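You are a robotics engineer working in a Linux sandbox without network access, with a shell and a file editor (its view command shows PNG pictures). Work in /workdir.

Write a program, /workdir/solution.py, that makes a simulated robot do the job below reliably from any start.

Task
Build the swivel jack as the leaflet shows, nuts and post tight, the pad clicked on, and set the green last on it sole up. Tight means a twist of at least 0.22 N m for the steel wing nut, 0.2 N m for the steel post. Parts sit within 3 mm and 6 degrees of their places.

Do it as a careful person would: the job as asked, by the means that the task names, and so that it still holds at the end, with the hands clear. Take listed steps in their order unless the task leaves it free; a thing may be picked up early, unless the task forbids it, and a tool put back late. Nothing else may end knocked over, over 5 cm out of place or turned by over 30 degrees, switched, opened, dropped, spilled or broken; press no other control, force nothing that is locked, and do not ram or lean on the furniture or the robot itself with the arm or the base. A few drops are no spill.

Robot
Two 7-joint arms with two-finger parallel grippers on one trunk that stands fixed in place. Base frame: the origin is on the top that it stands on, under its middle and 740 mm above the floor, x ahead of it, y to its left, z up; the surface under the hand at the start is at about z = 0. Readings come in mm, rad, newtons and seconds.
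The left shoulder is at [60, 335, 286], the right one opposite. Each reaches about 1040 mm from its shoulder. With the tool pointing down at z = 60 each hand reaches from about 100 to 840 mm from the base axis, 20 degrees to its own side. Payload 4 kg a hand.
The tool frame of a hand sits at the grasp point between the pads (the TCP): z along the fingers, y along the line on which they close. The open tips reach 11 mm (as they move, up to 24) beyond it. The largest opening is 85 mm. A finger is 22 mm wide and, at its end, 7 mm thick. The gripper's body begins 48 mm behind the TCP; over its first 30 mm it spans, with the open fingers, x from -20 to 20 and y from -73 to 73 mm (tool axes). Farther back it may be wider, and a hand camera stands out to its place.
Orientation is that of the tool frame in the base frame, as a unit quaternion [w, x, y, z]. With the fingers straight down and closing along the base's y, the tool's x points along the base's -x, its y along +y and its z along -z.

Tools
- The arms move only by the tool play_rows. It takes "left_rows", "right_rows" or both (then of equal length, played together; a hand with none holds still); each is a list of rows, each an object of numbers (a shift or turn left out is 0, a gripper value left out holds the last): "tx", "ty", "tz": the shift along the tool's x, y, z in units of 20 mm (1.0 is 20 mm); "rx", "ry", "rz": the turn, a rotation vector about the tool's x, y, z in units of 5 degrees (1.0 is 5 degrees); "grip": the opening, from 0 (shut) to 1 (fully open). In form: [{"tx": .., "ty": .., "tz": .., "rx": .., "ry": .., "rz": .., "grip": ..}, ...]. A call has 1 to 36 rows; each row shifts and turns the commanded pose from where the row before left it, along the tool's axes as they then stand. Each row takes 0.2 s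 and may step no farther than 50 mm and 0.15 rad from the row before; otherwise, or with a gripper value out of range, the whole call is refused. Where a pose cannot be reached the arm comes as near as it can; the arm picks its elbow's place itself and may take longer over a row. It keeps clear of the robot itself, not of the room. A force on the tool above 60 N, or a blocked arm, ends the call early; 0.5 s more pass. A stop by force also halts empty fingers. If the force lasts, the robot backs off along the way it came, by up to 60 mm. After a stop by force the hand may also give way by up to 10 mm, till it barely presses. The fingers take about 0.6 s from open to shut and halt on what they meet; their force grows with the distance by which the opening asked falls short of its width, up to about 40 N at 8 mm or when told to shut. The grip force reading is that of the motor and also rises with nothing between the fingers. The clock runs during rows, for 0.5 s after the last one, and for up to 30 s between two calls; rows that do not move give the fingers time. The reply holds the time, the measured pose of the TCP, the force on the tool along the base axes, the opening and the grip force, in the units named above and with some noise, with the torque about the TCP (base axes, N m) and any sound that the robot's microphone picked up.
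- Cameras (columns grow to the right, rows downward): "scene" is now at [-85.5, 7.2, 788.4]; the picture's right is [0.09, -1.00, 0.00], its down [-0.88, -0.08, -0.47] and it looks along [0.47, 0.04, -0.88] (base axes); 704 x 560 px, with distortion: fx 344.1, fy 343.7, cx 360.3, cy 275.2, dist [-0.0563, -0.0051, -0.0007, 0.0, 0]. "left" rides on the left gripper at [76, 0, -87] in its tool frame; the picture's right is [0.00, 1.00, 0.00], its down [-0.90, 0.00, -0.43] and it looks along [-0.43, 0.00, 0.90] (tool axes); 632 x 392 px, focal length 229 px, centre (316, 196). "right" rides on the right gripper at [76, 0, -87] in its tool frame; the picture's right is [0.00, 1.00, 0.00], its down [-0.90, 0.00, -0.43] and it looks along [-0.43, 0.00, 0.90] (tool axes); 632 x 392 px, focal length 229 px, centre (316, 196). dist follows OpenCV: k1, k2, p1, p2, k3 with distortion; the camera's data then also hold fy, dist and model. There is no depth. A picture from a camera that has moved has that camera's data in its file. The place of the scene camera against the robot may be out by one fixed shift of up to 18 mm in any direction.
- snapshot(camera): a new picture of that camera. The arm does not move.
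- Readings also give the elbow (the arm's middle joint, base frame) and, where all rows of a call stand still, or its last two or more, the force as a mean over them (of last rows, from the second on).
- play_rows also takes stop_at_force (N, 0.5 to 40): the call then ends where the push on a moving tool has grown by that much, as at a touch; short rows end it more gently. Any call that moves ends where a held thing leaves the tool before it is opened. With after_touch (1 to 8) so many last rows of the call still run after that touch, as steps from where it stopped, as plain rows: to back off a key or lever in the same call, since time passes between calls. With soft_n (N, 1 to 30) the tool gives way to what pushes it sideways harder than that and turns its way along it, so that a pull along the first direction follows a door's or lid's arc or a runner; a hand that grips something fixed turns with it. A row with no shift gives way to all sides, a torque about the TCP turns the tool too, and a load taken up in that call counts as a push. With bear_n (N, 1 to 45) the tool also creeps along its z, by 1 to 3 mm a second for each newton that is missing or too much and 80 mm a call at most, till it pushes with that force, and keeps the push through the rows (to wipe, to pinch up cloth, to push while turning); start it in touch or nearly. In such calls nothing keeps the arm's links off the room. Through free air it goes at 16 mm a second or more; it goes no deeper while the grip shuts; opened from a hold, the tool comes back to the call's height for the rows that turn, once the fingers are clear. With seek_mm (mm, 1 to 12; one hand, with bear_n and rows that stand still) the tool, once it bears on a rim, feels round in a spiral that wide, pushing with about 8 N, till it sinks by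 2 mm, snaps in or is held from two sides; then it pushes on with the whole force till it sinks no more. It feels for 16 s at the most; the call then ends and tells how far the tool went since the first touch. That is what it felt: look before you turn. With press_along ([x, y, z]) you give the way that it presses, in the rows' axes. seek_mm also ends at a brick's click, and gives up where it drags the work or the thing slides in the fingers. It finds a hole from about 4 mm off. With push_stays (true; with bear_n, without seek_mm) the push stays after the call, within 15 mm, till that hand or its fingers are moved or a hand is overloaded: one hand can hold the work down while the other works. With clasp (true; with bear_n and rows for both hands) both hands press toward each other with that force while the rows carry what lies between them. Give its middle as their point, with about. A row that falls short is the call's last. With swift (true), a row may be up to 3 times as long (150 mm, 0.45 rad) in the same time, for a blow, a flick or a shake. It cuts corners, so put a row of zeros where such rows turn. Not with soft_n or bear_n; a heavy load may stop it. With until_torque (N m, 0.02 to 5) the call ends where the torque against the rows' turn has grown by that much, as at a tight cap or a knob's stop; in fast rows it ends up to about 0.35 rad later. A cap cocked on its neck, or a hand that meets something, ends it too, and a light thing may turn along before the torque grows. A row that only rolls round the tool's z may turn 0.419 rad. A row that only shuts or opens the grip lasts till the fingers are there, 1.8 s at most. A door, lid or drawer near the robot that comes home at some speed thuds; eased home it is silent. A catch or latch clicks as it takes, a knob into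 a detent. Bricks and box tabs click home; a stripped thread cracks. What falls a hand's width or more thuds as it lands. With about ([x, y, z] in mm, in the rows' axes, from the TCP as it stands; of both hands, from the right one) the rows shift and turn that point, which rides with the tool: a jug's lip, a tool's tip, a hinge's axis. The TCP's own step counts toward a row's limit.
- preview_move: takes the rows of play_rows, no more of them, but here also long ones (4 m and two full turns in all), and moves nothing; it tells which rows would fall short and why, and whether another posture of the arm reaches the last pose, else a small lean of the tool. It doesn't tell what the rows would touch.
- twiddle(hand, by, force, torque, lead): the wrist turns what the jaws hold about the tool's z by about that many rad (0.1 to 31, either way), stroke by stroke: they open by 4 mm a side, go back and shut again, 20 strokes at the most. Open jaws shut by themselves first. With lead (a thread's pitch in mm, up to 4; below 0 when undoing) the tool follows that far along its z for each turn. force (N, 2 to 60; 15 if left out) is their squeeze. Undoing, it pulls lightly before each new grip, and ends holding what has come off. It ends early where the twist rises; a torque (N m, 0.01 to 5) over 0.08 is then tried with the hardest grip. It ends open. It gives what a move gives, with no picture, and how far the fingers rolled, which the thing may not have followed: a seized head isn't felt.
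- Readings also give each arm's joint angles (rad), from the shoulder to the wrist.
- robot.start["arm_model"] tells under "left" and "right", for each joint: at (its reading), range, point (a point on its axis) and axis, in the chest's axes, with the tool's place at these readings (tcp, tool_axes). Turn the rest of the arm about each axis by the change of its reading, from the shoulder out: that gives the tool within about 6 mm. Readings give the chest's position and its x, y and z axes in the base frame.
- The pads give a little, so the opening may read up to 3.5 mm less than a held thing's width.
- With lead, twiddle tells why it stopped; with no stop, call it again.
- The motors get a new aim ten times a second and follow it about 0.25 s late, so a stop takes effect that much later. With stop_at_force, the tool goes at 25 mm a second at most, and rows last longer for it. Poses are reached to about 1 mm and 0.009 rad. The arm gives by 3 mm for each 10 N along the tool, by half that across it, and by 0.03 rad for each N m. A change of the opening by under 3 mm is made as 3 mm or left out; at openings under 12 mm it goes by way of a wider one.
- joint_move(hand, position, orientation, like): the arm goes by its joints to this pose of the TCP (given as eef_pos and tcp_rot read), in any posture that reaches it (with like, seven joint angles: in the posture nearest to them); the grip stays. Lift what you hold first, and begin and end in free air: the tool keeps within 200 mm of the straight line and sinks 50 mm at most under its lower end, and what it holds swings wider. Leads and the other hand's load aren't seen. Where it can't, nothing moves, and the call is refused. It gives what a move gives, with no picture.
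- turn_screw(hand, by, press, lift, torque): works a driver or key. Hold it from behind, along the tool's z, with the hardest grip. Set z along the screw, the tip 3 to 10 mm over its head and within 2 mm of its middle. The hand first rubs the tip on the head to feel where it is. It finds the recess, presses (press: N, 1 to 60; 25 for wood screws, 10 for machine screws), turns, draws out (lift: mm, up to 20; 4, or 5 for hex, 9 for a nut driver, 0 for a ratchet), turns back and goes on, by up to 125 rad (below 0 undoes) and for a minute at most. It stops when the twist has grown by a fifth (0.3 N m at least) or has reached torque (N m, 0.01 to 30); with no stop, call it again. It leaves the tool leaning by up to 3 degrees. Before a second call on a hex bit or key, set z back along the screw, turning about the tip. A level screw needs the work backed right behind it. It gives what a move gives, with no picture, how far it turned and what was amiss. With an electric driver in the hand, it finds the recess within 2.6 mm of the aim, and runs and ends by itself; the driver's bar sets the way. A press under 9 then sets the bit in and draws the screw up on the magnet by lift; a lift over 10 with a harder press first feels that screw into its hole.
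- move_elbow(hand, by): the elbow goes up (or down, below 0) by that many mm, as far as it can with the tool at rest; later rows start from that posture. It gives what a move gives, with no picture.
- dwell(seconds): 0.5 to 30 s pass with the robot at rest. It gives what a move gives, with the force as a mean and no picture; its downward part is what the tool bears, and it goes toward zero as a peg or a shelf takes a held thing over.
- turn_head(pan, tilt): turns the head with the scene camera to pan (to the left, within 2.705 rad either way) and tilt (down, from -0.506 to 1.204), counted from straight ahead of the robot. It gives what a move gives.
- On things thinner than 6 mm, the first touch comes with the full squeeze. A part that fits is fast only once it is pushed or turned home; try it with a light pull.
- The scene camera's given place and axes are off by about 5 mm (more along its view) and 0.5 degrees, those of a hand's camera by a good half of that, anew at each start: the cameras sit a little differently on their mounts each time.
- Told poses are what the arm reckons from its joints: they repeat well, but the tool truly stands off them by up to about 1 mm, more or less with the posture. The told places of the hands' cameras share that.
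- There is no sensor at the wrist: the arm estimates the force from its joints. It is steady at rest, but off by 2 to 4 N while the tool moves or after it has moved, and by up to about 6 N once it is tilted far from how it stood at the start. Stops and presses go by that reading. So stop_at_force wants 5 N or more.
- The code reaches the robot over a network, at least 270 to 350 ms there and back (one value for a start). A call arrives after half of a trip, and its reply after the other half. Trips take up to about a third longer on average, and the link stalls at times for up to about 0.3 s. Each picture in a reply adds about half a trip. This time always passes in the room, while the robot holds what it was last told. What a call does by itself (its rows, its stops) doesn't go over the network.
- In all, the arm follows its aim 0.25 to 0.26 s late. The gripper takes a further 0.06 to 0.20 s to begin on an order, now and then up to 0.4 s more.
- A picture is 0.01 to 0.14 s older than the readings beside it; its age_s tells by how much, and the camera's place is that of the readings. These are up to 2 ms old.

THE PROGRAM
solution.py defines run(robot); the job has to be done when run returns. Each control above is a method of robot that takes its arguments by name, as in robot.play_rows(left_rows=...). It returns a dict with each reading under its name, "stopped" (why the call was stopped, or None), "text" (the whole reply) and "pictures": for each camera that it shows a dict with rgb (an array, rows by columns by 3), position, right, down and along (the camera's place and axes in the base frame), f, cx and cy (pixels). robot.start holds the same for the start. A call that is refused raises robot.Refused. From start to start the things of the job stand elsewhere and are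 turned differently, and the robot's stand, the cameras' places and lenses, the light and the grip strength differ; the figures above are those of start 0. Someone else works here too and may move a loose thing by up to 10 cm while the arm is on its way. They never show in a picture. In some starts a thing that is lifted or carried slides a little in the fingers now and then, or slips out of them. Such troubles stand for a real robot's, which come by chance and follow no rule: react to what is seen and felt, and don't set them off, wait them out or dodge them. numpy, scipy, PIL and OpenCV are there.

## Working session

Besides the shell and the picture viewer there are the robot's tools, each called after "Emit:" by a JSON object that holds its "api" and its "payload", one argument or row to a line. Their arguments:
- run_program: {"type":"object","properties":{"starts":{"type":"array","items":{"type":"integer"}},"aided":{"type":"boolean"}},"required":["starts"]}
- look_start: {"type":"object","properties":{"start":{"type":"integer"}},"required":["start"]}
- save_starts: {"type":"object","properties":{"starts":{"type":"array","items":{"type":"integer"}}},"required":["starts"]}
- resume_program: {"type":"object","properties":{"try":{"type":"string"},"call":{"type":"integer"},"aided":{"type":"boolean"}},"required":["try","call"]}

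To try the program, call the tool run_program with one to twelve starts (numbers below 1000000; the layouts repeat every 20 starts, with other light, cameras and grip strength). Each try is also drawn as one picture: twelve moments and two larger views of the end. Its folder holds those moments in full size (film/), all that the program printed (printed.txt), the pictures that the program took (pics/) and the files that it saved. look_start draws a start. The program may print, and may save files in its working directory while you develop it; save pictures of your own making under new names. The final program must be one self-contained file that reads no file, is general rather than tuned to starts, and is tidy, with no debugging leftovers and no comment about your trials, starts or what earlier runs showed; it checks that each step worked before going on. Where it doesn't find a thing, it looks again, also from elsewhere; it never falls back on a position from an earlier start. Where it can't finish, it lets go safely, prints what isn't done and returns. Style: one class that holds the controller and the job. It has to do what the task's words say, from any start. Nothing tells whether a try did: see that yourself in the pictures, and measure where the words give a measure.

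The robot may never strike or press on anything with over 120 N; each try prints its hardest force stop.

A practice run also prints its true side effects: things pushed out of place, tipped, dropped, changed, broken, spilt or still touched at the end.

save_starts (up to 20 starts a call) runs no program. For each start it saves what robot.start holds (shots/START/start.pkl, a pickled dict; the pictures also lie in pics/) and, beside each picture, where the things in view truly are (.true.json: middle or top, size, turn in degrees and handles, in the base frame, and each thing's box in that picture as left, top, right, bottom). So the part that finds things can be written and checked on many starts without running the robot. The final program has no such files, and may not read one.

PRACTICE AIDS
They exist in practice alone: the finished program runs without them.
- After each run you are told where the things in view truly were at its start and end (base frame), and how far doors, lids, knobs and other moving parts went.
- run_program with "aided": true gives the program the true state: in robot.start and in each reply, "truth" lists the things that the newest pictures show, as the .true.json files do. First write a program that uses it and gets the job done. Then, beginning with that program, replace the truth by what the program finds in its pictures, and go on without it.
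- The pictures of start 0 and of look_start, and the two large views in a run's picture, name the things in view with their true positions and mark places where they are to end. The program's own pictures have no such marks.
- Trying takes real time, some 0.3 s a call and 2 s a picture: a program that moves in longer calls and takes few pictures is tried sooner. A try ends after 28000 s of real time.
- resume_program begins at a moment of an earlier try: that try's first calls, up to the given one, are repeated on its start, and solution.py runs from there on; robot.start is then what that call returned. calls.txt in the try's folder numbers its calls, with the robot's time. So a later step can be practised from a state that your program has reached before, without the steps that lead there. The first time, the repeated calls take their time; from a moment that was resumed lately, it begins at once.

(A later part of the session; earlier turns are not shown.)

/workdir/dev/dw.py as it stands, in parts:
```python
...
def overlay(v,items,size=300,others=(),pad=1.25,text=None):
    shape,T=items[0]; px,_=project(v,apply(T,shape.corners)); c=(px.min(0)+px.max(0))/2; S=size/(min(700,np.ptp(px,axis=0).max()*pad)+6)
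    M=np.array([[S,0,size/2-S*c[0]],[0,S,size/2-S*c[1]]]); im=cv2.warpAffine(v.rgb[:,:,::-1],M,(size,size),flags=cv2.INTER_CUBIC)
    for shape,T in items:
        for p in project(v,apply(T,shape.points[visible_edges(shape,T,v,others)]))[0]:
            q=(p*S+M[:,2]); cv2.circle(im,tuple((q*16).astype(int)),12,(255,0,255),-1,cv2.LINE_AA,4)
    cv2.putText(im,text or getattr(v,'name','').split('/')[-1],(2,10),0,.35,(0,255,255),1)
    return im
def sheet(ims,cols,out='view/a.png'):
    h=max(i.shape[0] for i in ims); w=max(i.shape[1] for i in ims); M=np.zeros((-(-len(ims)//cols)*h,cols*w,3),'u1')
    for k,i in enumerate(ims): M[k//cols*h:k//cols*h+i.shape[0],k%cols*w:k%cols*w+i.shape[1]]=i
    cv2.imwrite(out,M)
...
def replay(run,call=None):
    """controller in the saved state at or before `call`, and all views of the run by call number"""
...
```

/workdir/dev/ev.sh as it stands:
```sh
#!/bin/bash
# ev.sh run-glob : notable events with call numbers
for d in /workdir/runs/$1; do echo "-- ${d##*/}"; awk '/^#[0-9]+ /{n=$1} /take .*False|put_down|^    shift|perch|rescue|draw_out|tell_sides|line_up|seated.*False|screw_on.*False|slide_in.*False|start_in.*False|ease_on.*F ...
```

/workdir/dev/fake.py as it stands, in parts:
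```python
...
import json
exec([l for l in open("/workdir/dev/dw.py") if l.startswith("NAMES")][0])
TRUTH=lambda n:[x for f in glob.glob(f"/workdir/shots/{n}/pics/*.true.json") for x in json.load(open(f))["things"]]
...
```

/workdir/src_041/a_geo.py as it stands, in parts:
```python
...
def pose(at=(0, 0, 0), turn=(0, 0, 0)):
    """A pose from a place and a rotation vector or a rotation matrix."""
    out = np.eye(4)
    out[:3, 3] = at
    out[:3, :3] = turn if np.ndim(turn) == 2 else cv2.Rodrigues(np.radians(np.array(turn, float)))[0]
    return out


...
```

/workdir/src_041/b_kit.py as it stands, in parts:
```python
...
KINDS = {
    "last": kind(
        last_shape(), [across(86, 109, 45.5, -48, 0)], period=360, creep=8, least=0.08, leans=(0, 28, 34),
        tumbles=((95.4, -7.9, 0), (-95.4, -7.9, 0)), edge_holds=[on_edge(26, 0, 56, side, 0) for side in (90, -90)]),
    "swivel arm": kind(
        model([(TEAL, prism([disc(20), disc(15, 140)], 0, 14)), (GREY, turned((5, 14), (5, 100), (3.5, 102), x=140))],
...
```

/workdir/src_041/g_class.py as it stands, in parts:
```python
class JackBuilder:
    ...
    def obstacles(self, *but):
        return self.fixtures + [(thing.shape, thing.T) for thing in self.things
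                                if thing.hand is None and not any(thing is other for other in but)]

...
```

```bash
cd /workdir; cp final_041.py solution.py; dev/ev.sh '042_*'; for d in runs/042_*; do echo ${d##*/} $(grep -E "^    twist" $d/log.txt | awk '{print $4}') snap:$(grep -c -i "snap\b\|snaps" $d/log.txt) slid:$(grep -c SLID $d/log.txt); done
```

```text
-- 042_start150
#51 take_stock ; #143 put_down left ; #143 shift <wing nut s0.49> ; #195 take_stock ; #211 put_down left ; #211 shift <wing nut s0.51> ; 
-- 042_start151
#47 take_stock ; #380 ease_on right -> False ; #530 seek; 
-- 042_start152
#47 take_stock ; #62 seek; #77 DROP; #78 rescue left <spindle foot s0.21> -> False ; #289 put_down left ; #289 shift <wing nut s0.45> ; 
-- 042_start153
#47 take_stock ; #193REFUSED joint_move it found no way there; nothing moved; #411 seek; #443 take <collar s0.50> -> False ; 
-- 042_start154
#52 take_stock ; #259 put_down left ; #259 shift <wing nut s0.34> ; #294 put_down right ; #570 DROP; #571 rescue right <brass pin s0.39> -> False ; 
-- 042_start155
#46 take_stock ; #524 seek; #526 seek; #526 slide_in right -> False ; #534 seek; #536 seek; #536 slide_in right -> False ; #544 seek; #546 seek; #546 slide_in right -> False ; #547 rescue right <sleeve s0.37> -> False ; #552 put_down right ; 
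-- 042_start156
#77 take_stock ; #269 screw_on right -> False ; #273 perch right <wing nut s0.42> -> ; #289 rescue right <wing nut s0.42> -> True ; #634 take <spacer s0.64> -> False ; #714 seek; #716 seek; #716 slide_in right -> False ; #717 rescue right <pad s0.41> -> False ; #727 put_down right ; 
-- 042_start157
#47 take_stock ; #78 seek; #266 put_down right ; #266 shift <wing nut s0.50> ; #443 DROP; #449 rescue left <index pin s0.36> -> False ; #608 take <spacer s0.53> -> False ; 
-- 042_start158
#48 take_stock ; #165 DROP thud; #194 put_down left ; #194 shift <wing nut s0.54> ; #483 seated <index pin s0.44> left -> False ; #483 lock_arm <index pin s0.44> left -> False ; #486 perch left <index pin s0.44> -> ; #494 perch left <index pin s0.44> -> ; #502 perch left <index pin s0.44> -> ; #507 rescue left <index pin s0.44> -> False ; #523 take <index pin s0.18> -> False ; #681 seek; #683 seek; #683 slide_in right -> False ; #691 seek; #693 seek; #693 slide_in right -> False ; #701 seek; #703 seek; #703 slide_in right -> False ; #704 rescue right <sleeve s0.24> -> False ; #709 put_down right ; 
-- 042_start159
#42 take_stock ; #59REFUSED joint_move it found no way there; nothing moved; #161 put_down left ; #161 shift <wing nut s0.31> ; #222 take_stock ; #363 put_down right ; #363 shift <wing nut s0.49> ; #487 DROP; #488 rescue left <bearing ring s0.60> -> False ; #522 ease_on right -> False ; #761 seek; #788 hand_over ; #794 put_down left ; #804 DROP; #806 take <last s0.40> -> False ; 
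042_start150 0.13 0.50 0.21 0.56 0.46 snap:1 slid:2
042_start151 0.18 0.35 0.19 0.25 0.63 0.53 snap:1 slid:4
042_start152 0.41 0.16 0.50 0.47 snap:1 slid:2
042_start153 0.39 0.35 0.31 snap:1 slid:2
042_start154 0.03 0.49 0.41 0.29 snap:1 slid:2
042_start155 0.41 0.36 0.47 snap:1 slid:1
042_start156 0.33 0.31 0.40 snap:1 slid:2
042_start157 0.30 0.41 0.56 snap:1 slid:4
042_start158 0.49 0.03 0.59 0.35 snap:1 slid:1
042_start159 0.27 0.47 0.53 0.18 0.55 snap:1 slid:4
```

```bash
cd /workdir; cat dev/lq.sh; dev/lq.sh 042_start155 508 536 210; echo; dev/lq.sh 042_start158 664 684 210
```

```text
#!/bin/bash
# lq.sh run from to [width] : compact log
awk -v a=$2 -v b=$3 '/^#[0-9]+ /{n=substr($1,2)+0} n>=a && n<=b' /workdir/runs/$1/log.txt | grep -vE "^    confirm.*True|pic[0-9]+$|approach.*None|^    fit_part" | sed -E 's/ (l|r)(eft|ight)_rows=/ \1/; s/ q\[[^]]*\]//; s/, /,/g; s/  +/ /g; s/ g[0-9.]+//; s/ c0//; s/ M\[[^,]*,[^,]*,([^]]*)\]/ Mz\1/; s/stopped in row ([0-9]+) \([a-z]* hand\):/r\1/; s/; the commanded pose.*//; s/stop_at_force/sf/; s/until_torque/ut/; s/the torque grew by the amount asked/TORQUE/; s/\[ /[/g; s/take <.*> ->/take ->/; s/ -?0\. -?0\. / /g' | cut -c1-${4:-170}
#508 t1026 l11 p[335.3,638.9,292.0] F[-0.2,-1.7,-0.8] Mz-0.08 w19.2 
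#509 t1028 move_elbow hand=left by=12.777492428567257 p[335.4,638.4,291.9] F[-1.5,-0.6,-2.0] Mz-0.13 w19.2 
#511 t1031 r10 p[456.6,-281.8,116.7] F[0.6,0.6,-1.3] Mz0.16 w85.1 
 approach <sleeve [451.7 -277.7 12.2 -20.6] s0.37> . -> <plan right c1.3 at[454.3 -280.3 49.5] lean24 slant24 open40> 
#514 t1039 r15 sf=9 p[454.8,-280.3,49.6] F[-0.4,0.7,0.5] Mz0.08 w40.3 
#515 t1040 r1 p[454.8,-280.5,49.6] F[-0.5,0.3,0.7] Mz0.07 w21.8 
 held sleeve w21.8 in_hand [-1. 0.2 9.3] seems [0.1 0. -0.2] turn -0.5
#517 t1043 r8 sf=14 p[455.6,-280.1,90.5] F[0.5,0.6,-2.6] Mz0.05 w20.4 
 take -> True 
#519 t1046 r9 p[305.8,41.2,225.4] F[1.4,-1.0,-0.4] Mz-0.03 w20.4 
 regard sleeve still [0.4 0. -0.2] turn 2.5 sup 0.15
 refit_bed [0.4 -0.8 -0. ] yaw-0.20 sup0.49 True
 refit swivel arm [0. 0.4 -0. ] sup0.36
#521 t1048 r3 p[304.6,40.3,191.8] F[-1.7,1.5,0.2] Mz0.04 w20.4 
#522 t1053 r23 sf=9 p[304.1,40.2,131.0] F[-1.6,1.6,2.8] Mz0.03 w20.4 r19 FORCE
 lower h=29.9 of 88 off(tool) [-12.9 -0.3]
#523 t1054 r1 p[303.9,40.0,131.5] F[-1.8,3.7,-1.1] Mz0.03 w20.4 
#524 t1063 r3 bear_n=14 seek_mm=4 p[304.4,40.3,130.8] F[0.2,-1.0,1.2] Mz0.04 w20.4 the right tool went since the first touch: [0.1,-0.2,-0.1] r3 it sank and bears again,or is held from two sides
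#525 t1064 r1 p[304.5,40.3,132.8] F[1.2,-0.9,-1.9] Mz0.06 w20.4 
#526 t1071 r3 bear_n=14 seek_mm=6 p[304.1,39.8,130.7] F[0.0,0.2,0.9] Mz0.1 w20.4 the right tool went since the first touch: [-0.2,-0.6,0.1] r3 it sank and bears again,or is held from two sides
 slide_in right . [304.7 39.2 101.1 -155.2 64. 32.5] -> False 
#527 t1076 r21 sf=14 p[304.6,40.4,234.2] F[0.9,0.6,-1.8] Mz0.08 w20.4 
 shun right [304.7 39.2 101.1 -155.2 64. 32.5] -> None 
#529 t1078 r4 p[306.4,41.8,225.3] F[0.0,-1.1,-0.7] Mz-0.06 w20.4 
 regard sleeve still [2.1 -0.3 -2. ] turn -2.9 sup 0.28
 refit_bed [-0. -0.3 -0.1] yaw-0.01 sup0.49 True
 refit swivel arm [0.2 0.3 -0. ] sup0.41
#531 t1080 r3 p[305.4,41.5,192.5] F[-2.5,0.8,1.2] Mz-0.03 w20.4 
#532 t1085 r24 sf=9 p[305.7,41.6,130.7] F[-2.7,-1.1,2.6] Mz-0.04 w20.4 r20 FORCE
 lower h=29.7 of 88 off(tool) [-12.6 -0.1]
#533 t1086 r1 p[305.7,41.4,131.2] F[-2.1,0.8,-0.4] Mz-0.04 w20.4 
#534 t1104 r3 bear_n=14 seek_mm=4 p[305.4,40.9,130.6] F[-0.1,3.3,4.9] Mz-0.01 w20.4 the right tool went since the first touch: [-0.4,-0.7,-0.1]
#535 t1105 r1 p[305.5,40.9,130.6] F[1.4,3.5,1.3] Mz-0.04 w20.4 
#536 t1113 r3 bear_n=14 seek_mm=6 p[305.0,41.5,130.6] F[0.1,-0.3,0.5] Mz-0.03 w20.4 the right tool went since the first touch: [-0.5,0.7,0.0] r3 it sank and bears again,or is held from two sides
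 slide_in right . [306.3 41.3 101. -171.6 23. 36. ] -> False 

#664 t1318 r1 p[300.7,183.6,127.0] F[-0.9,0.2,-0.6] Mz-0.03 w19.2 
#665 t1319 r3 p[300.8,183.7,186.8] F[0.3,-0.5,0.7] Mz-0.03 w19.2 
 refit_bed [-0.5 0.3 0.1] yaw0.00 sup0.59 True
 refit brass pin [-0. 0.1 -0. ] sup0.47
 seated <brass pin [300.3 183.8 85.9 -0.2] s0.43> right [300.8 183.4 85.9 -0.2] -> True 
===== fit_part brass pin done at call 666 t 1318.9
#668 t1324 r10 p[443.1,-192.6,114.7] F[-1.9,-2.7,1.3] Mz0.01 w85.2 
 approach <sleeve [445.4 -196.1 12.2 28.3] s0.24> . -> <plan right c1.3 at[442.8 -193.5 49.5] lean24 slant24 open40> 
#671 t1331 r15 sf=9 p[442.5,-193.1,49.5] F[-0.1,-1.6,0.3] Mz0.05 w40.4 
#672 t1332 r1 p[442.5,-193.0,49.6] F[0.0,-1.5,0.8] Mz0.06 w22.0 
 held sleeve w22.0 in_hand [-0.3 0. 9.3] seems [-0.1 -0. 0.1] turn 0.0
#674 t1335 r8 sf=14 p[442.1,-193.4,89.7] F[-0.8,-0.4,-0.5] Mz-0.1 w21.6 
 take -> True 
#676 t1338 r7 p[298.6,46.1,224.8] F[-0.5,-2.3,1.3] Mz-0.08 w21.6 
 regard sleeve SLID [1.2 -0. 1.7] turn 2.4 sup 0.09
 refit_bed [0.1 0.4 -0.1] yaw0.10 sup0.60 True
 refit swivel arm [-0.4 0.1 -0. ] sup0.42
#678 t1341 c1 r3 p[296.3,47.4,192.7] F[-0.6,-1.7,0.6] Mz0.14 w21.6 
#679 t1346 r23 sf=9 p[296.4,46.1,123.7] F[-1.3,0.1,-0.3] Mz0.08 w21.6 r21 FORCE
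 lower h=21.7 of 88 off(tool) [-9.9 -0.4]
#680 t1348 r1 p[296.5,46.2,125.4] F[-0.8,-0.6,-1.4] Mz0.14 w21.6 
#681 t1365 r3 bear_n=14 seek_mm=4 p[296.3,47.2,123.1] F[1.5,4.1,9.3] Mz0.03 w20.4 the right tool went since the first touch: [0.0,0.8,-0.4]
#682 t1366 r1 p[296.2,47.2,123.1] F[2.0,5.5,5.2] Mz-0.02 w20.4 
#683 t1383 r3 bear_n=14 seek_mm=6 p[298.7,48.0,123.0] F[0.5,0.7,8.1] Mz-0.32 w20.4 the right tool went since the first touch: [2.4,0.8,-0.2]
 slide_in right . [296.3 46.7 102. 59.4 143.9 -13.6] -> False 
#684 t1388 r21 sf=14 p[297.4,47.9,221.7] F[-0.8,-0.1,-0.3] Mz-0.28 w20.4 
 shun right [296.3 46.7 102. 59.4 143.9 -13.6] -> None 
```

```bash
cd /workdir; cat > /tmp/t2.py <<'E'
exec(open('/workdir/dev/dw.py').read())
ims=[]
for run,ns in (('042_start155',(516,520,530,540)),('042_start158',(673,677,687,697))):
    J,V=replay(run,ns[0]); print([n for n in V if ns[0]<=n<ns[0]+35])
    for n in ns:
        v=V[n]; ims.append(cv2.resize(v.rgb[150:392,195:437,::-1],(400,400),interpolation=cv2.INTER_CUBIC))
    del V
sheet(ims,4)
E
python3 /tmp/t2.py
```

```text
[516, 520, 530, 540]
[673, 677, 687, 697]
```

View /workdir/view/a.png

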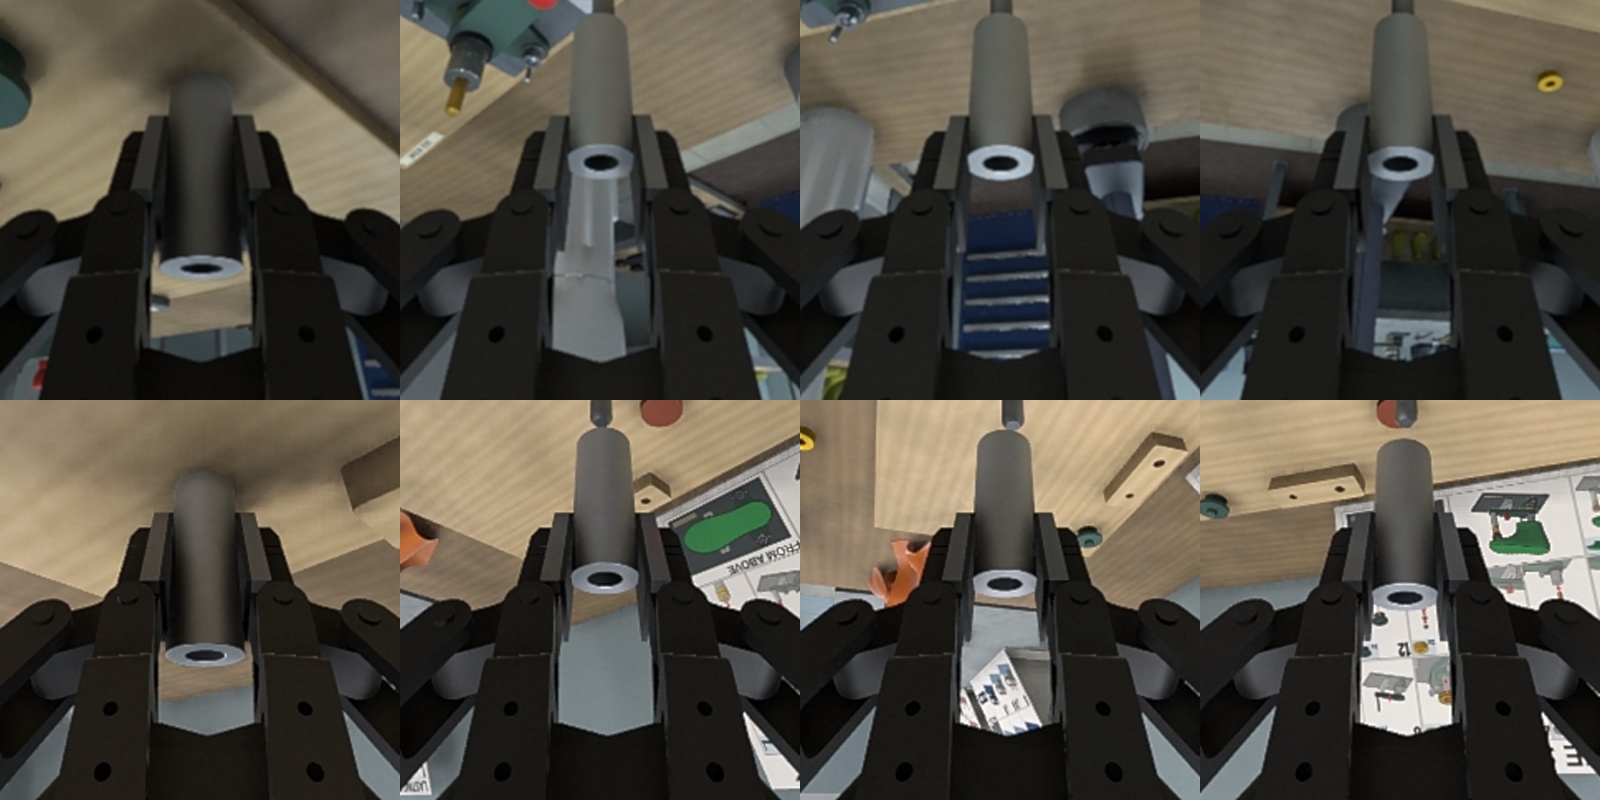

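```bash
cd /workdir; dev/lq.sh 042_start158 455 530 170
```

```text
 refit_bed [0. 0.1 0. ] yaw-0.01 sup0.65 True
 refit collar [0.1 -0.3 0. ] sup0.46
 seated <collar [299.3 182.9 64. 0. ] s0.56> left [299.2 183.2 64. 0. ] -> True 
===== fit_part collar done at call 455 t 910.9
#457 t915 l12 p[427.1,-156.5,117.2] F[1.7,0.6,-0.7] Mz0.19 w85.2 
#460 t921 l8 p[422.4,-156.5,101.3] F[1.2,0.8,-3.0] Mz0.32 w85.2 
 approach <index pin [482.5 -158.5 21.2 -126.2 2.3 126.2] s0.44> . -> <plan left c4.0 at[422.4 -156.3 36.3] lean36 slant54 open36> 
#463 t925 l14 sf=9 p[422.7,-156.9,36.7] F[0.4,0.4,-0.3] Mz0.36 w35.6 
#464 t927 l1 p[422.8,-156.8,36.5] F[0.4,0.1,-0.2] Mz0.42 w17.6 
 held index pin w17.6 in_hand [7.7 0. 36.5] seems [-1.1 0.1 1.4] turn -1.8
#466 t930 l8 sf=14 p[422.3,-156.3,76.1] F[1.9,0.6,-3.5] Mz0.35 w17.6 
 take -> True 
#468 t936 l21 p[313.2,95.5,159.8] F[0.5,-1.5,-0.2] Mz0.16 w17.6 
 regard index pin still [0.3 0.1 -0.3] turn -1.3 sup 0.63
 refit_bed [0.6 0.7 0.4] yaw-0.13 sup0.50 True
 refit swivel arm [-0.8 -0.2 0. ] sup0.54
#470 t938 l3 p[313.3,95.8,127.5] F[1.4,-1.5,-0.7] Mz0.05 w17.6 
#471 t940 l8 sf=6 p[314.3,95.7,113.5] F[2.2,0.5,0.6] Mz0.2 w17.6 
 lower h=19.1 of 30 off(tool) [-10.8 0.2]
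 start_in left . [313.8 95.9 94.4 171.2 0.1 -55.5] -> True 
#472 t941 l1 p[314.3,95.9,114.3] F[1.5,-0.6,0.0] Mz0.14 w26.4 
#473 t943 l3 p[314.1,95.6,169.7] F[0.7,0.6,-2.0] Mz0.02 w26.4 
#475 t948 l19 p[298.4,95.7,171.1] F[0.8,0.6,-0.3] Mz0.13 w85.2 
 refit_bed [-0.4 -0.5 -0.3] yaw0.07 sup0.64 True
 refit swivel arm [0.3 ] sup0.43
#477 t951 l12 sf=9 p[299.3,94.5,116.3] F[1.2,-1.0,0.3] Mz0.22 w45.2 
#478 t953 l1 p[299.3,94.6,116.2] F[1.1,-1.0,0.3] Mz0.21 w0.0 
#479 t954 l3 p[299.8,94.2,176.7] F[2.5,-0.2,-2.0] Mz0.18 w0.0 
 refit_bed [0. -0.1 -0. ] yaw0.04 sup0.63 True
 refit index pin [-0.1 ] sup0.16
#482 t956 l2 p[299.9,108.3,167.9] F[1.1,-0.8,-1.0] Mz0.02 w84.8 
 refit_bed [-0.3 0.5 -0.2] yaw-0.05 sup0.64 True
 refit index pin [-0. -0. 0.] sup0.09
 seated <index pin [299.5 95.4 33.9 -90. ] s0.44> left [299.8 95.1 34.1 -90. ] -> False 
 lock_arm <index pin [299.5 95.4 33.9 -90. ] s0.44> left [298.6 95.8 34.4 -179.9] -> False 
#485 t959 l5 p[302.5,110.8,164.2] F[0.7,-0.5,-1.3] Mz0.34 w35.2 
 refit_bed [0.1 -0.4 0.2] yaw-0.05 sup0.62 True
 perch left <index pin [299.5 95.4 33.9 -90. ] s0.44> . -> [300. 94.9 39.5 2. -4.5 -90. ] 
#488 t966 l26 p[309.2,85.4,154.3] F[1.8,1.7,0.4] Mz0.3 w35.2 
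#489 t968 l9 sf=9 p[309.3,84.7,138.8] F[1.0,-1.8,2.0] Mz0.13 w35.6 r6 FORCE
#490 t969 l1 p[309.3,84.7,138.8] F[0.9,-1.6,1.9] Mz0.12 w35.6 
#491 t971 l3 p[309.5,85.1,188.6] F[0.9,-0.1,-0.7] Mz0.17 w35.2 
#493 t976 l19 p[313.5,95.4,163.3] F[0.7,-0.9,-0.6] Mz-0.01 w35.2 
 refit_bed [0.4 0.5 0.2] yaw0.01 sup0.55 True
 perch left <index pin [300. 94.9 39.5 2. -4.5 -90. ] s0.44> . -> [298.9 95.1 40.6 -1.5 -1.7 -90. ] 
#496 t981 l16 p[309.6,84.8,155.5] F[2.5,-0.1,-1.4] Mz0.18 w35.2 
#497 t983 l9 sf=9 p[309.4,85.2,139.4] F[1.7,0.1,1.5] Mz0.4 w35.6 r6 FORCE
#498 t984 l1 p[309.4,85.1,139.5] F[1.7,0.4,1.4] Mz0.4 w35.2 
#499 t985 l3 p[309.4,85.7,189.5] F[1.7,-1.3,-1.1] Mz0.16 w35.2 
#501 t990 l19 p[313.7,95.9,164.1] F[0.7,-1.5,-0.2] Mz0.1 w35.2 
 refit_bed [0.1 -0.3 0.1] yaw0.04 sup0.52 True
 perch left <index pin [298.9 95.1 40.6 -1.5 -1.7 -90. ] s0.44> . -> [299. 94.8 40.6 -1.9 -2. -90. ] 
#504 t995 l16 p[310.0,85.0,155.2] F[0.8,0.3,-0.1] Mz0.18 w35.2 
#505 t997 l9 sf=9 p[309.6,84.5,139.1] F[1.4,0.0,1.9] Mz0.14 w35.6 r6 FORCE
#506 t998 l1 p[309.6,84.5,139.1] F[1.4,0.0,2.0] Mz0.16 w35.6 
#507 t1000 l3 p[309.5,84.7,188.9] F[2.4,-0.6,-1.0] Mz0.12 w35.2 
 rescue left <index pin [299. 94.8 40.6 -1.9 -2. -90. ] s0.44> . -> False 
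#509 t1006 l21 p[334.6,637.9,291.7] F[1.7,-0.5,-0.4] Mz0.18 w35.2 
#511 t1012 r21 p[249.7,145.4,161.6] F[-1.4,-1.6,0.5] Mz-0.2 w85.2 
 spot -> None <index pin [295.2 99.3 64.5 -3.3] s0.17>
#514 t1016 r3 p[294.0,99.5,188.5] F[-0.3,-0.8,0.6] Mz-0.08 w85.2 
 confirm <index pin [295.2 99.3 64.5 -3.3] s0.17> . -> False by [0. 0. 0.]
 spot -> None <index pin [306. 89.3 64.5 3.7] s0.21>
#517 t1020 r1 p[305.6,89.4,188.9] F[0.8,0.4,1.2] Mz-0.03 w85.2 
 approach <index pin [306.1 89.3 64.5 12.9] s0.18> . -> <plan right.6 at[306.1 89.3 124.8] lean0 slant0 open36> 
#520 t1026 r14 sf=9 p[305.9,88.9,123.9] F[0.4,-2.0,3.0] Mz0.0 w35.6 
#521 t1028 r1 p[305.7,88.8,124.2] F[0.1,-2.0,2.9] Mz0.01 w0.0 
#522 t1029 r1 p[305.7,88.8,124.1] F[0.1,-1.9,2.9] Mz0.0 w36.0 
 shun right [306.1 89.3 124.8 -166.3 68.9 -0. ] -> None 
#523 t1031 r3 p[305.6,88.9,185.1] F[0.5,-1.2,0.1] Mz-0.1 w36.0 
 take -> False 
#525 t1032 r3 p[257.2,137.3,161.8] F[-1.4,0.1,0.6] Mz-0.24 w85.2 
 spot -> None <index pin [296.3 97.6 64.5 0.1] s0.19>
#528 t1038 r8 p[296.6,94.7,189.3] F[-1.0,-0.8,0.7] Mz-0.11 w85.2 
```

```bash
cd /workdir; dev/lq.sh 042_start158 530 575 150; cat > /tmp/t2.py <<'E'
exec(open('/workdir/dev/dw.py').read())
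ims=[]
J,V=replay('042_start158',456)
for n in [n for n in V if 465<=n<545]:
    v=V[n]; ims.append(overlay(v,[(KINDS['index pin'],pose((300,95,34)))],230,J.obstacles(),pad=2.8))
sheet(ims,7)
E
python3 /tmp/t2.py
```

```text
#531 t1047 r29 p[298.6,108.4,156.4] F[0.8,-2.4,1.4] Mz-0.4 w85.2 
#534 t1060 r7 p[299.1,101.8,156.4] F[0.7,-0.7,0.9] Mz-0.13 w85.2 
 approach <index pin [292.4 135.3 73.5 61.7 73.8 -61.7] s0.17> . -> <plan right c1.4 at[300.7 89.1 89.8] lean90 slant0 open36> 
#537 t1067 r17 sf=9 p[300.7,89.5,89.2] F[1.5,0.0,0.3] Mz-0.1 w36.0 
#538 t1068 r1 p[300.9,89.5,89.1] F[1.8,0.0,0.2] Mz-0.13 w18.0 
 held index pin w18.0 in_hand [19.3 -0. 15.6] seems [-0.2 -0.4 0.3] turn -1.3
#540 t1071 r8 sf=14 p[300.8,89.2,129.5] F[0.7,0.7,-0.7] Mz-0.21 w18.0 
 take -> True 
#542 t1075 r12 p[375.9,-116.1,72.2] F[-0.2,-1.3,0.3] Mz-0.08 w18.0 
#543 t1077 r3 p[376.7,-111.0,59.3] F[-4.9,-1.0,34.7] Mz0.05 w17.6 
#544 t1080 r13 sf=12 p[376.7,-112.0,52.4] F[0.9,-1.0,0.0] Mz0.03 w17.2 r12 FORCE
 lower h=15.7 of 4 off(tool) [4.3 1.5]
 set_down right . [375.2 -116. 36.7 -127.1 -127.2 -0.3] -> True 
#545 t1081 r1 p[376.5,-112.5,52.8] F[0.5,-1.5,0.2] Mz0.04 w26.8 
#546 t1083 r3 p[376.4,-111.7,95.9] F[-0.4,-2.4,-1.4] Mz-0.12 w26.8 
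#548 t1085 r1 p[376.8,-121.1,119.9] F[0.4,0.0,-1.4] Mz-0.08 w85.2 
 confirm <index pin [376.4 -66.5 21.2 69. 69.4 -69. ] s0.17> . -> False by [0. 0. 0.]
 spot -> None <index pin [372. -107.5 21.2 -67.3 70.5 67.3] s0.36>
#551 t1088 r1 p[371.7,-111.0,119.6] F[0.6,-1.4,0.5] Mz-0.19 w85.2 
#554 t1092 r8 p[373.9,-53.1,104.8] F[1.3,0.0,0.4] Mz-0.38 w85.2 
 approach <index pin [375.3 -107.1 21.2 -70.4 68.6 70.4] s0.47> . -> <plan right c5.0 at[373.9 -53. 38.8] lean50 slant40 open36> 
#557 t1096 r15 sf=9 p[373.8,-52.3,39.6] F[-1.2,-1.3,2.3] Mz-0.08 w35.6 
#558 t1098 r1 p[373.8,-52.4,39.6] F[-1.0,-1.5,2.3] Mz-0.06 w17.6 
 held index pin w17.6 in_hand [-10.1 -0. 32.7] seems [0.4 -0. -0.4] turn 0.4
#560 t1101 r8 sf=14 p[373.5,-53.1,78.8] F[0.3,-1.6,0.7] Mz-0.01 w17.6 
 take -> True 
#562 t1108 r29 p[281.8,100.5,156.2] F[-1.8,-2.8,1.8] Mz0.13 w17.6 
 regard index pin still [-1. -0.2 0.9] turn 0.2 sup 0.60
 refit_bed [0.2 -0.4 -0.5] yaw-0.03 sup0.59 True
 refit swivel arm [0.1 -0.1 0. ] sup0.49
#564 t1110 r3 p[281.4,99.9,121.7] F[-1.2,-3.5,0.7] Mz0.01 w17.6 
#565 t1112 r8 sf=6 p[280.2,100.4,109.4] F[-1.4,-3.2,2.3] Mz0.17 w17.6 
 lower h=20.7 of 30 off(tool) [15. -0.3]
 start_in right . [281.3 99.9 88.7 156.5 -20.5 72.7] -> True 
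#566 t1114 r1 p[280.3,100.4,109.5] F[-1.3,-3.4,2.5] Mz0.19 w26.4 
#567 t1115 r3 p[281.0,99.9,164.5] F[-0.4,-2.8,0.5] Mz-0.01 w26.4 
#569 t1121 r21 p[298.2,95.4,171.1] F[0.2,-0.8,1.1] Mz-0.13 w85.2 
 refit_bed [0.5 0.5 -0.1] yaw-0.05 sup0.62 True
 refit swivel arm [0.3 0.1 -0. ] sup0.44
#571 t1124 r12 sf=9 p[299.7,94.9,115.8] F[1.5,-1.1,2.0] Mz-0.24 w45.2 
#572 t1126 r1 p[299.9,95.0,116.2] F[-0.3,-2.1,2.2] Mz-0.13 w0.0 
#573 t1127 r3 p[300.2,95.2,176.8] F[-2.0,-1.4,-0.1] Mz-0.03 w0.0 
 refit_bed [-0.1 0.1 0.1] yaw0.06 sup0.62 True
 refit index pin [-0.3 -0.1 0. ] sup0.40
 seated <index pin [300.6 95.5 33.9 -90. ] s0.47> right [301. 95.5 33.8 -90.1] -> True 
 lock_arm <index pin [300.6 95.5 33.9 -90. ] s0.47> right [299.1 95.2 34. -14.9] -> True 
===== fit_part index pin done at call 574 t 1127.2
```

View /workdir/view/a.png

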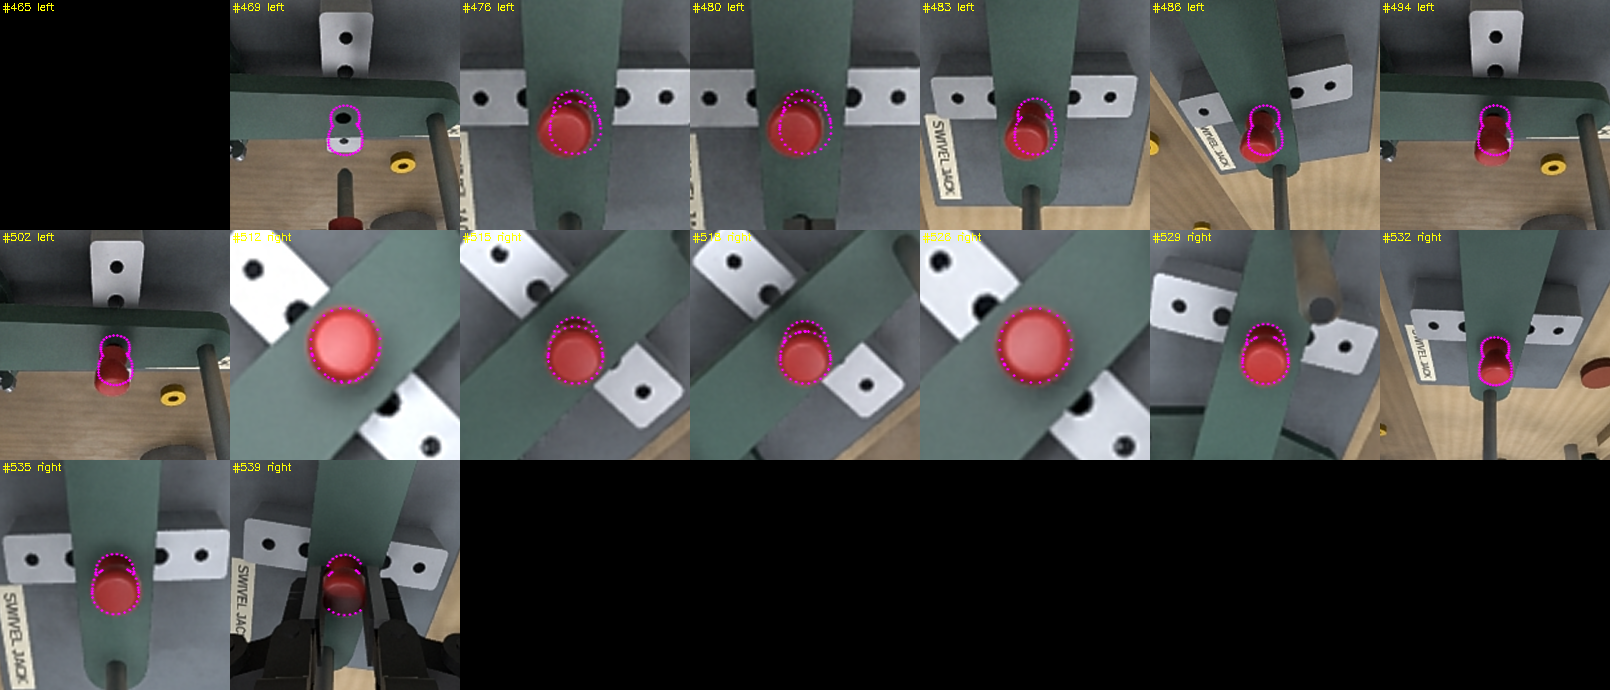

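```bash
cd /workdir; dev/lq.sh 042_start156 696 718 190; echo; dev/lq.sh 042_start159 776 815 170
```

```text
#698 t1485 r12 p[527.1,-328.6,104.4] F[-0.7,-1.3,-1.1] Mz-0.12 w85.2 
 pinpoint moved [0.8 -0.3 0. ] share(tool) [1. 0. 0.1] sup0.48
 approach <pad [526.4 -332.7 14.3 -8.9 1.6 -0.8] s0.41> . -> <plan right.7 at[527.2 -328.5 39. ] lean0 slant9 open54> 
#699 t1489 r16 sf=9 p[526.2,-329.2,39.0] F[0.0,-0.5,1.6] Mz-0.04 w54.4 
#700 t1491 r1 p[526.3,-329.1,39.5] F[0.0,-0.4,2.3] Mz-0.04 w34.8 
 held pad w34.8 in_hand [0.3 -1. 18.9] seems [1.2 -0.2 1.6] turn -7.5
#702 t1494 r8 sf=14 p[526.9,-329.1,79.4] F[-0.2,-1.5,-2.3] Mz-0.18 w34.8 
 take -> True 
#704 t1498 r11 p[299.9,-56.7,224.7] F[0.9,-0.3,-0.2] Mz0.02 w34.8 
 regard pad still [-0.8 -0.3 1.2] turn -4.6 sup 0.60
 refit_bed [0.2 -0.1 -0.1] yaw-0.01 sup0.68 True
 refit saddle [0.2 ] sup0.44
#707 t1502 r12 p[303.1,-58.2,224.9] F[-1.1,-0.9,-0.6] Mz0.02 w34.8 
#710 t1506 r12 p[300.1,-56.5,224.5] F[0.2,-0.7,0.8] Mz0.06 w34.8 
 pinpoint moved [0.1 ] share(tool) [-0.2 ] sup0.44
#711 t1508 r3 p[300.8,-56.5,191.6] F[-0.4,-0.8,0.6] Mz0.01 w36.0 
#712 t1510 r7 sf=9 p[301.4,-57.0,188.6] F[-0.9,-1.2,1.8] Mz0.0 w36.4 r7 FORCE
 lower h=5.7 of 6 off(tool) [0.3 -0.2]
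#713 t1511 r1 p[301.1,-57.4,189.8] F[-0.7,-0.7,-0.5] Mz-0.2 w36.4 
#714 t1520 r3 bear_n=14 seek_mm=4 p[296.4,-56.4,188.5] F[0.2,-1.6,1.3] Mz0.03 w36.4 the right tool went since the first touch: [-5.0,0.6,0.2] r3 it sank and bears again,or is held from two s
#715 t1520 r1 p[296.5,-56.7,190.9] F[-0.7,-0.8,-0.3] Mz0.03 w36.4 
#716 t1538 r3 bear_n=14 seek_mm=6 p[297.0,-58.6,188.2] F[9.0,2.5,7.0] Mz-0.17 w36.4 the right tool went since the first touch: [0.4,-2.6,0.0]
 slide_in right . [301. -56.9 182.9 166.4 -68.6 -0. ] -> False 
#717 t1540 r5 sf=14 p[291.7,-61.0,205.4] F[-0.4,-1.9,-1.0] Mz-0.13 w36.4 
 rescue right <pad [526.4 -332.7 14.3 -8.9 1.6 -0.8] s0.41> . -> False 

#776 t1581 l7 p[378.2,380.1,180.3] F[-0.7,0.4,-0.2] Mz-0.18 w85.1 
 approach <last [377.6 428.9 12. 0.1 -0. 90.9] s0.47> . -> <plan left c9.9 at[378.4 380.8 116.2] lean0 slant0 open63.5> 
#779 t1586 l14 sf=9 p[378.6,381.2,116.7] F[-0.2,1.7,1.2] Mz-0.39 w63.4 
#780 t1588 l1 p[378.5,381.2,116.7] F[-0.8,1.6,1.2] Mz-0.37 w45.1 
 held last w45.1 in_hand [46.1 -0.7 50.1] seems [0.3 -0. -0.4] turn 0.3
#782 t1591 l8 sf=14 p[378.8,381.0,156.3] F[-1.6,0.3,-5.6] Mz-0.27 w45.1 
 take -> True 
#784 t1600 l36 p[449.8,140.5,369.6] F[-0.4,1.6,-4.1] Mz-0.17 w45.1 
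#785 t1603 l13 p[448.8,140.3,299.9] F[0.3,1.6,-1.3] Mz-0.24 w45.1 
#788 t1611 r29 p[464.5,-31.0,295.6] F[-2.0,2.1,-1.8] Mz-0.26 w85.1 
 hand_over <plan left c9.9 at[378.4 380.8 116.2] lean0 slant0 open63.5> . -> None 
#790 t1620 l36 p[330.7,429.2,324.2] F[0.1,1.7,-5.1] Mz-0.23 w45.1 
#791 t1622 l8 p[330.7,428.8,142.4] F[-0.3,0.7,-3.7] Mz-0.35 w45.1 
#792 t1625 l10 sf=7 p[331.2,428.5,116.7] F[-2.9,0.1,-3.8] Mz-0.25 w45.1 r10 FORCE
#793 t1626 l1 p[331.5,428.6,116.8] F[-2.8,0.5,-0.9] Mz-0.23 w54.7 
#794 t1628 l3 p[331.3,429.0,177.1] F[-1.0,0.9,0.1] Mz-0.45 w54.7 
 put_down left -> None 
#796 t1634 r26 p[332.8,-639.2,290.5] F[-0.6,1.0,0.9] Mz-0.29 w85.1 
#798 t1636 l1 p[329.4,428.5,181.3] F[-1.6,-0.5,1.5] Mz-0.27 w84.8 
 approach <last [378.9 428. 12. -1.1] s0.40> . -> <plan left c9.4 at[330.9 429. 116.2] lean0 slant0 open63.5> 
#801 t1641 l15 sf=9 p[330.9,429.3,116.4] F[-0.2,0.0,0.2] Mz-0.25 w64.0 
#802 t1643 l1 p[330.8,429.1,116.6] F[-0.3,-0.7,0.0] Mz-0.34 w45.4 
 held last w45.4 in_hand [46.5 -0.8 49.9] seems [0.3 0. -0.3] turn 0.3
#804 t1646 l8 sf=14 p[331.5,429.2,151.5] F[-2.1,0.8,0.2] Mz-0.34 w32.6 r8 the held thing left the tool
#805 t1647 l1 p[331.4,429.1,151.2] F[-2.1,1.6,0.3] Mz-0.35 w0.0 
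#806 t1650 l8 p[331.6,429.6,191.7] F[-1.9,0.9,0.0] Mz-0.2 w0.0 
 take -> False 
#808 t1653 l9 p[322.6,373.6,256.5] F[0.1,0.2,0.5] Mz-0.35 w85.1 
 spot -> None <last [372.6 429.3 12. -0.9] s0.51>
#811 t1658 l9 p[324.0,430.1,181.0] F[-2.1,1.1,-0.3] Mz-0.27 w85.1 
 approach <last [373.3 429.4 11.9 -0.9] s0.44> . -> <plan left c9.4 at[325.2 430.2 116.2] lean0 slant0 open63.5> 
#814 t1662 l14 sf=9 p[325.1,430.4,116.1] F[-2.0,0.1,-0.4] Mz-0.18 w63.4 
#815 t1664 l1 p[325.0,430.2,116.0] F[-1.5,-0.7,-0.8] Mz-0.19 w45.4 
```

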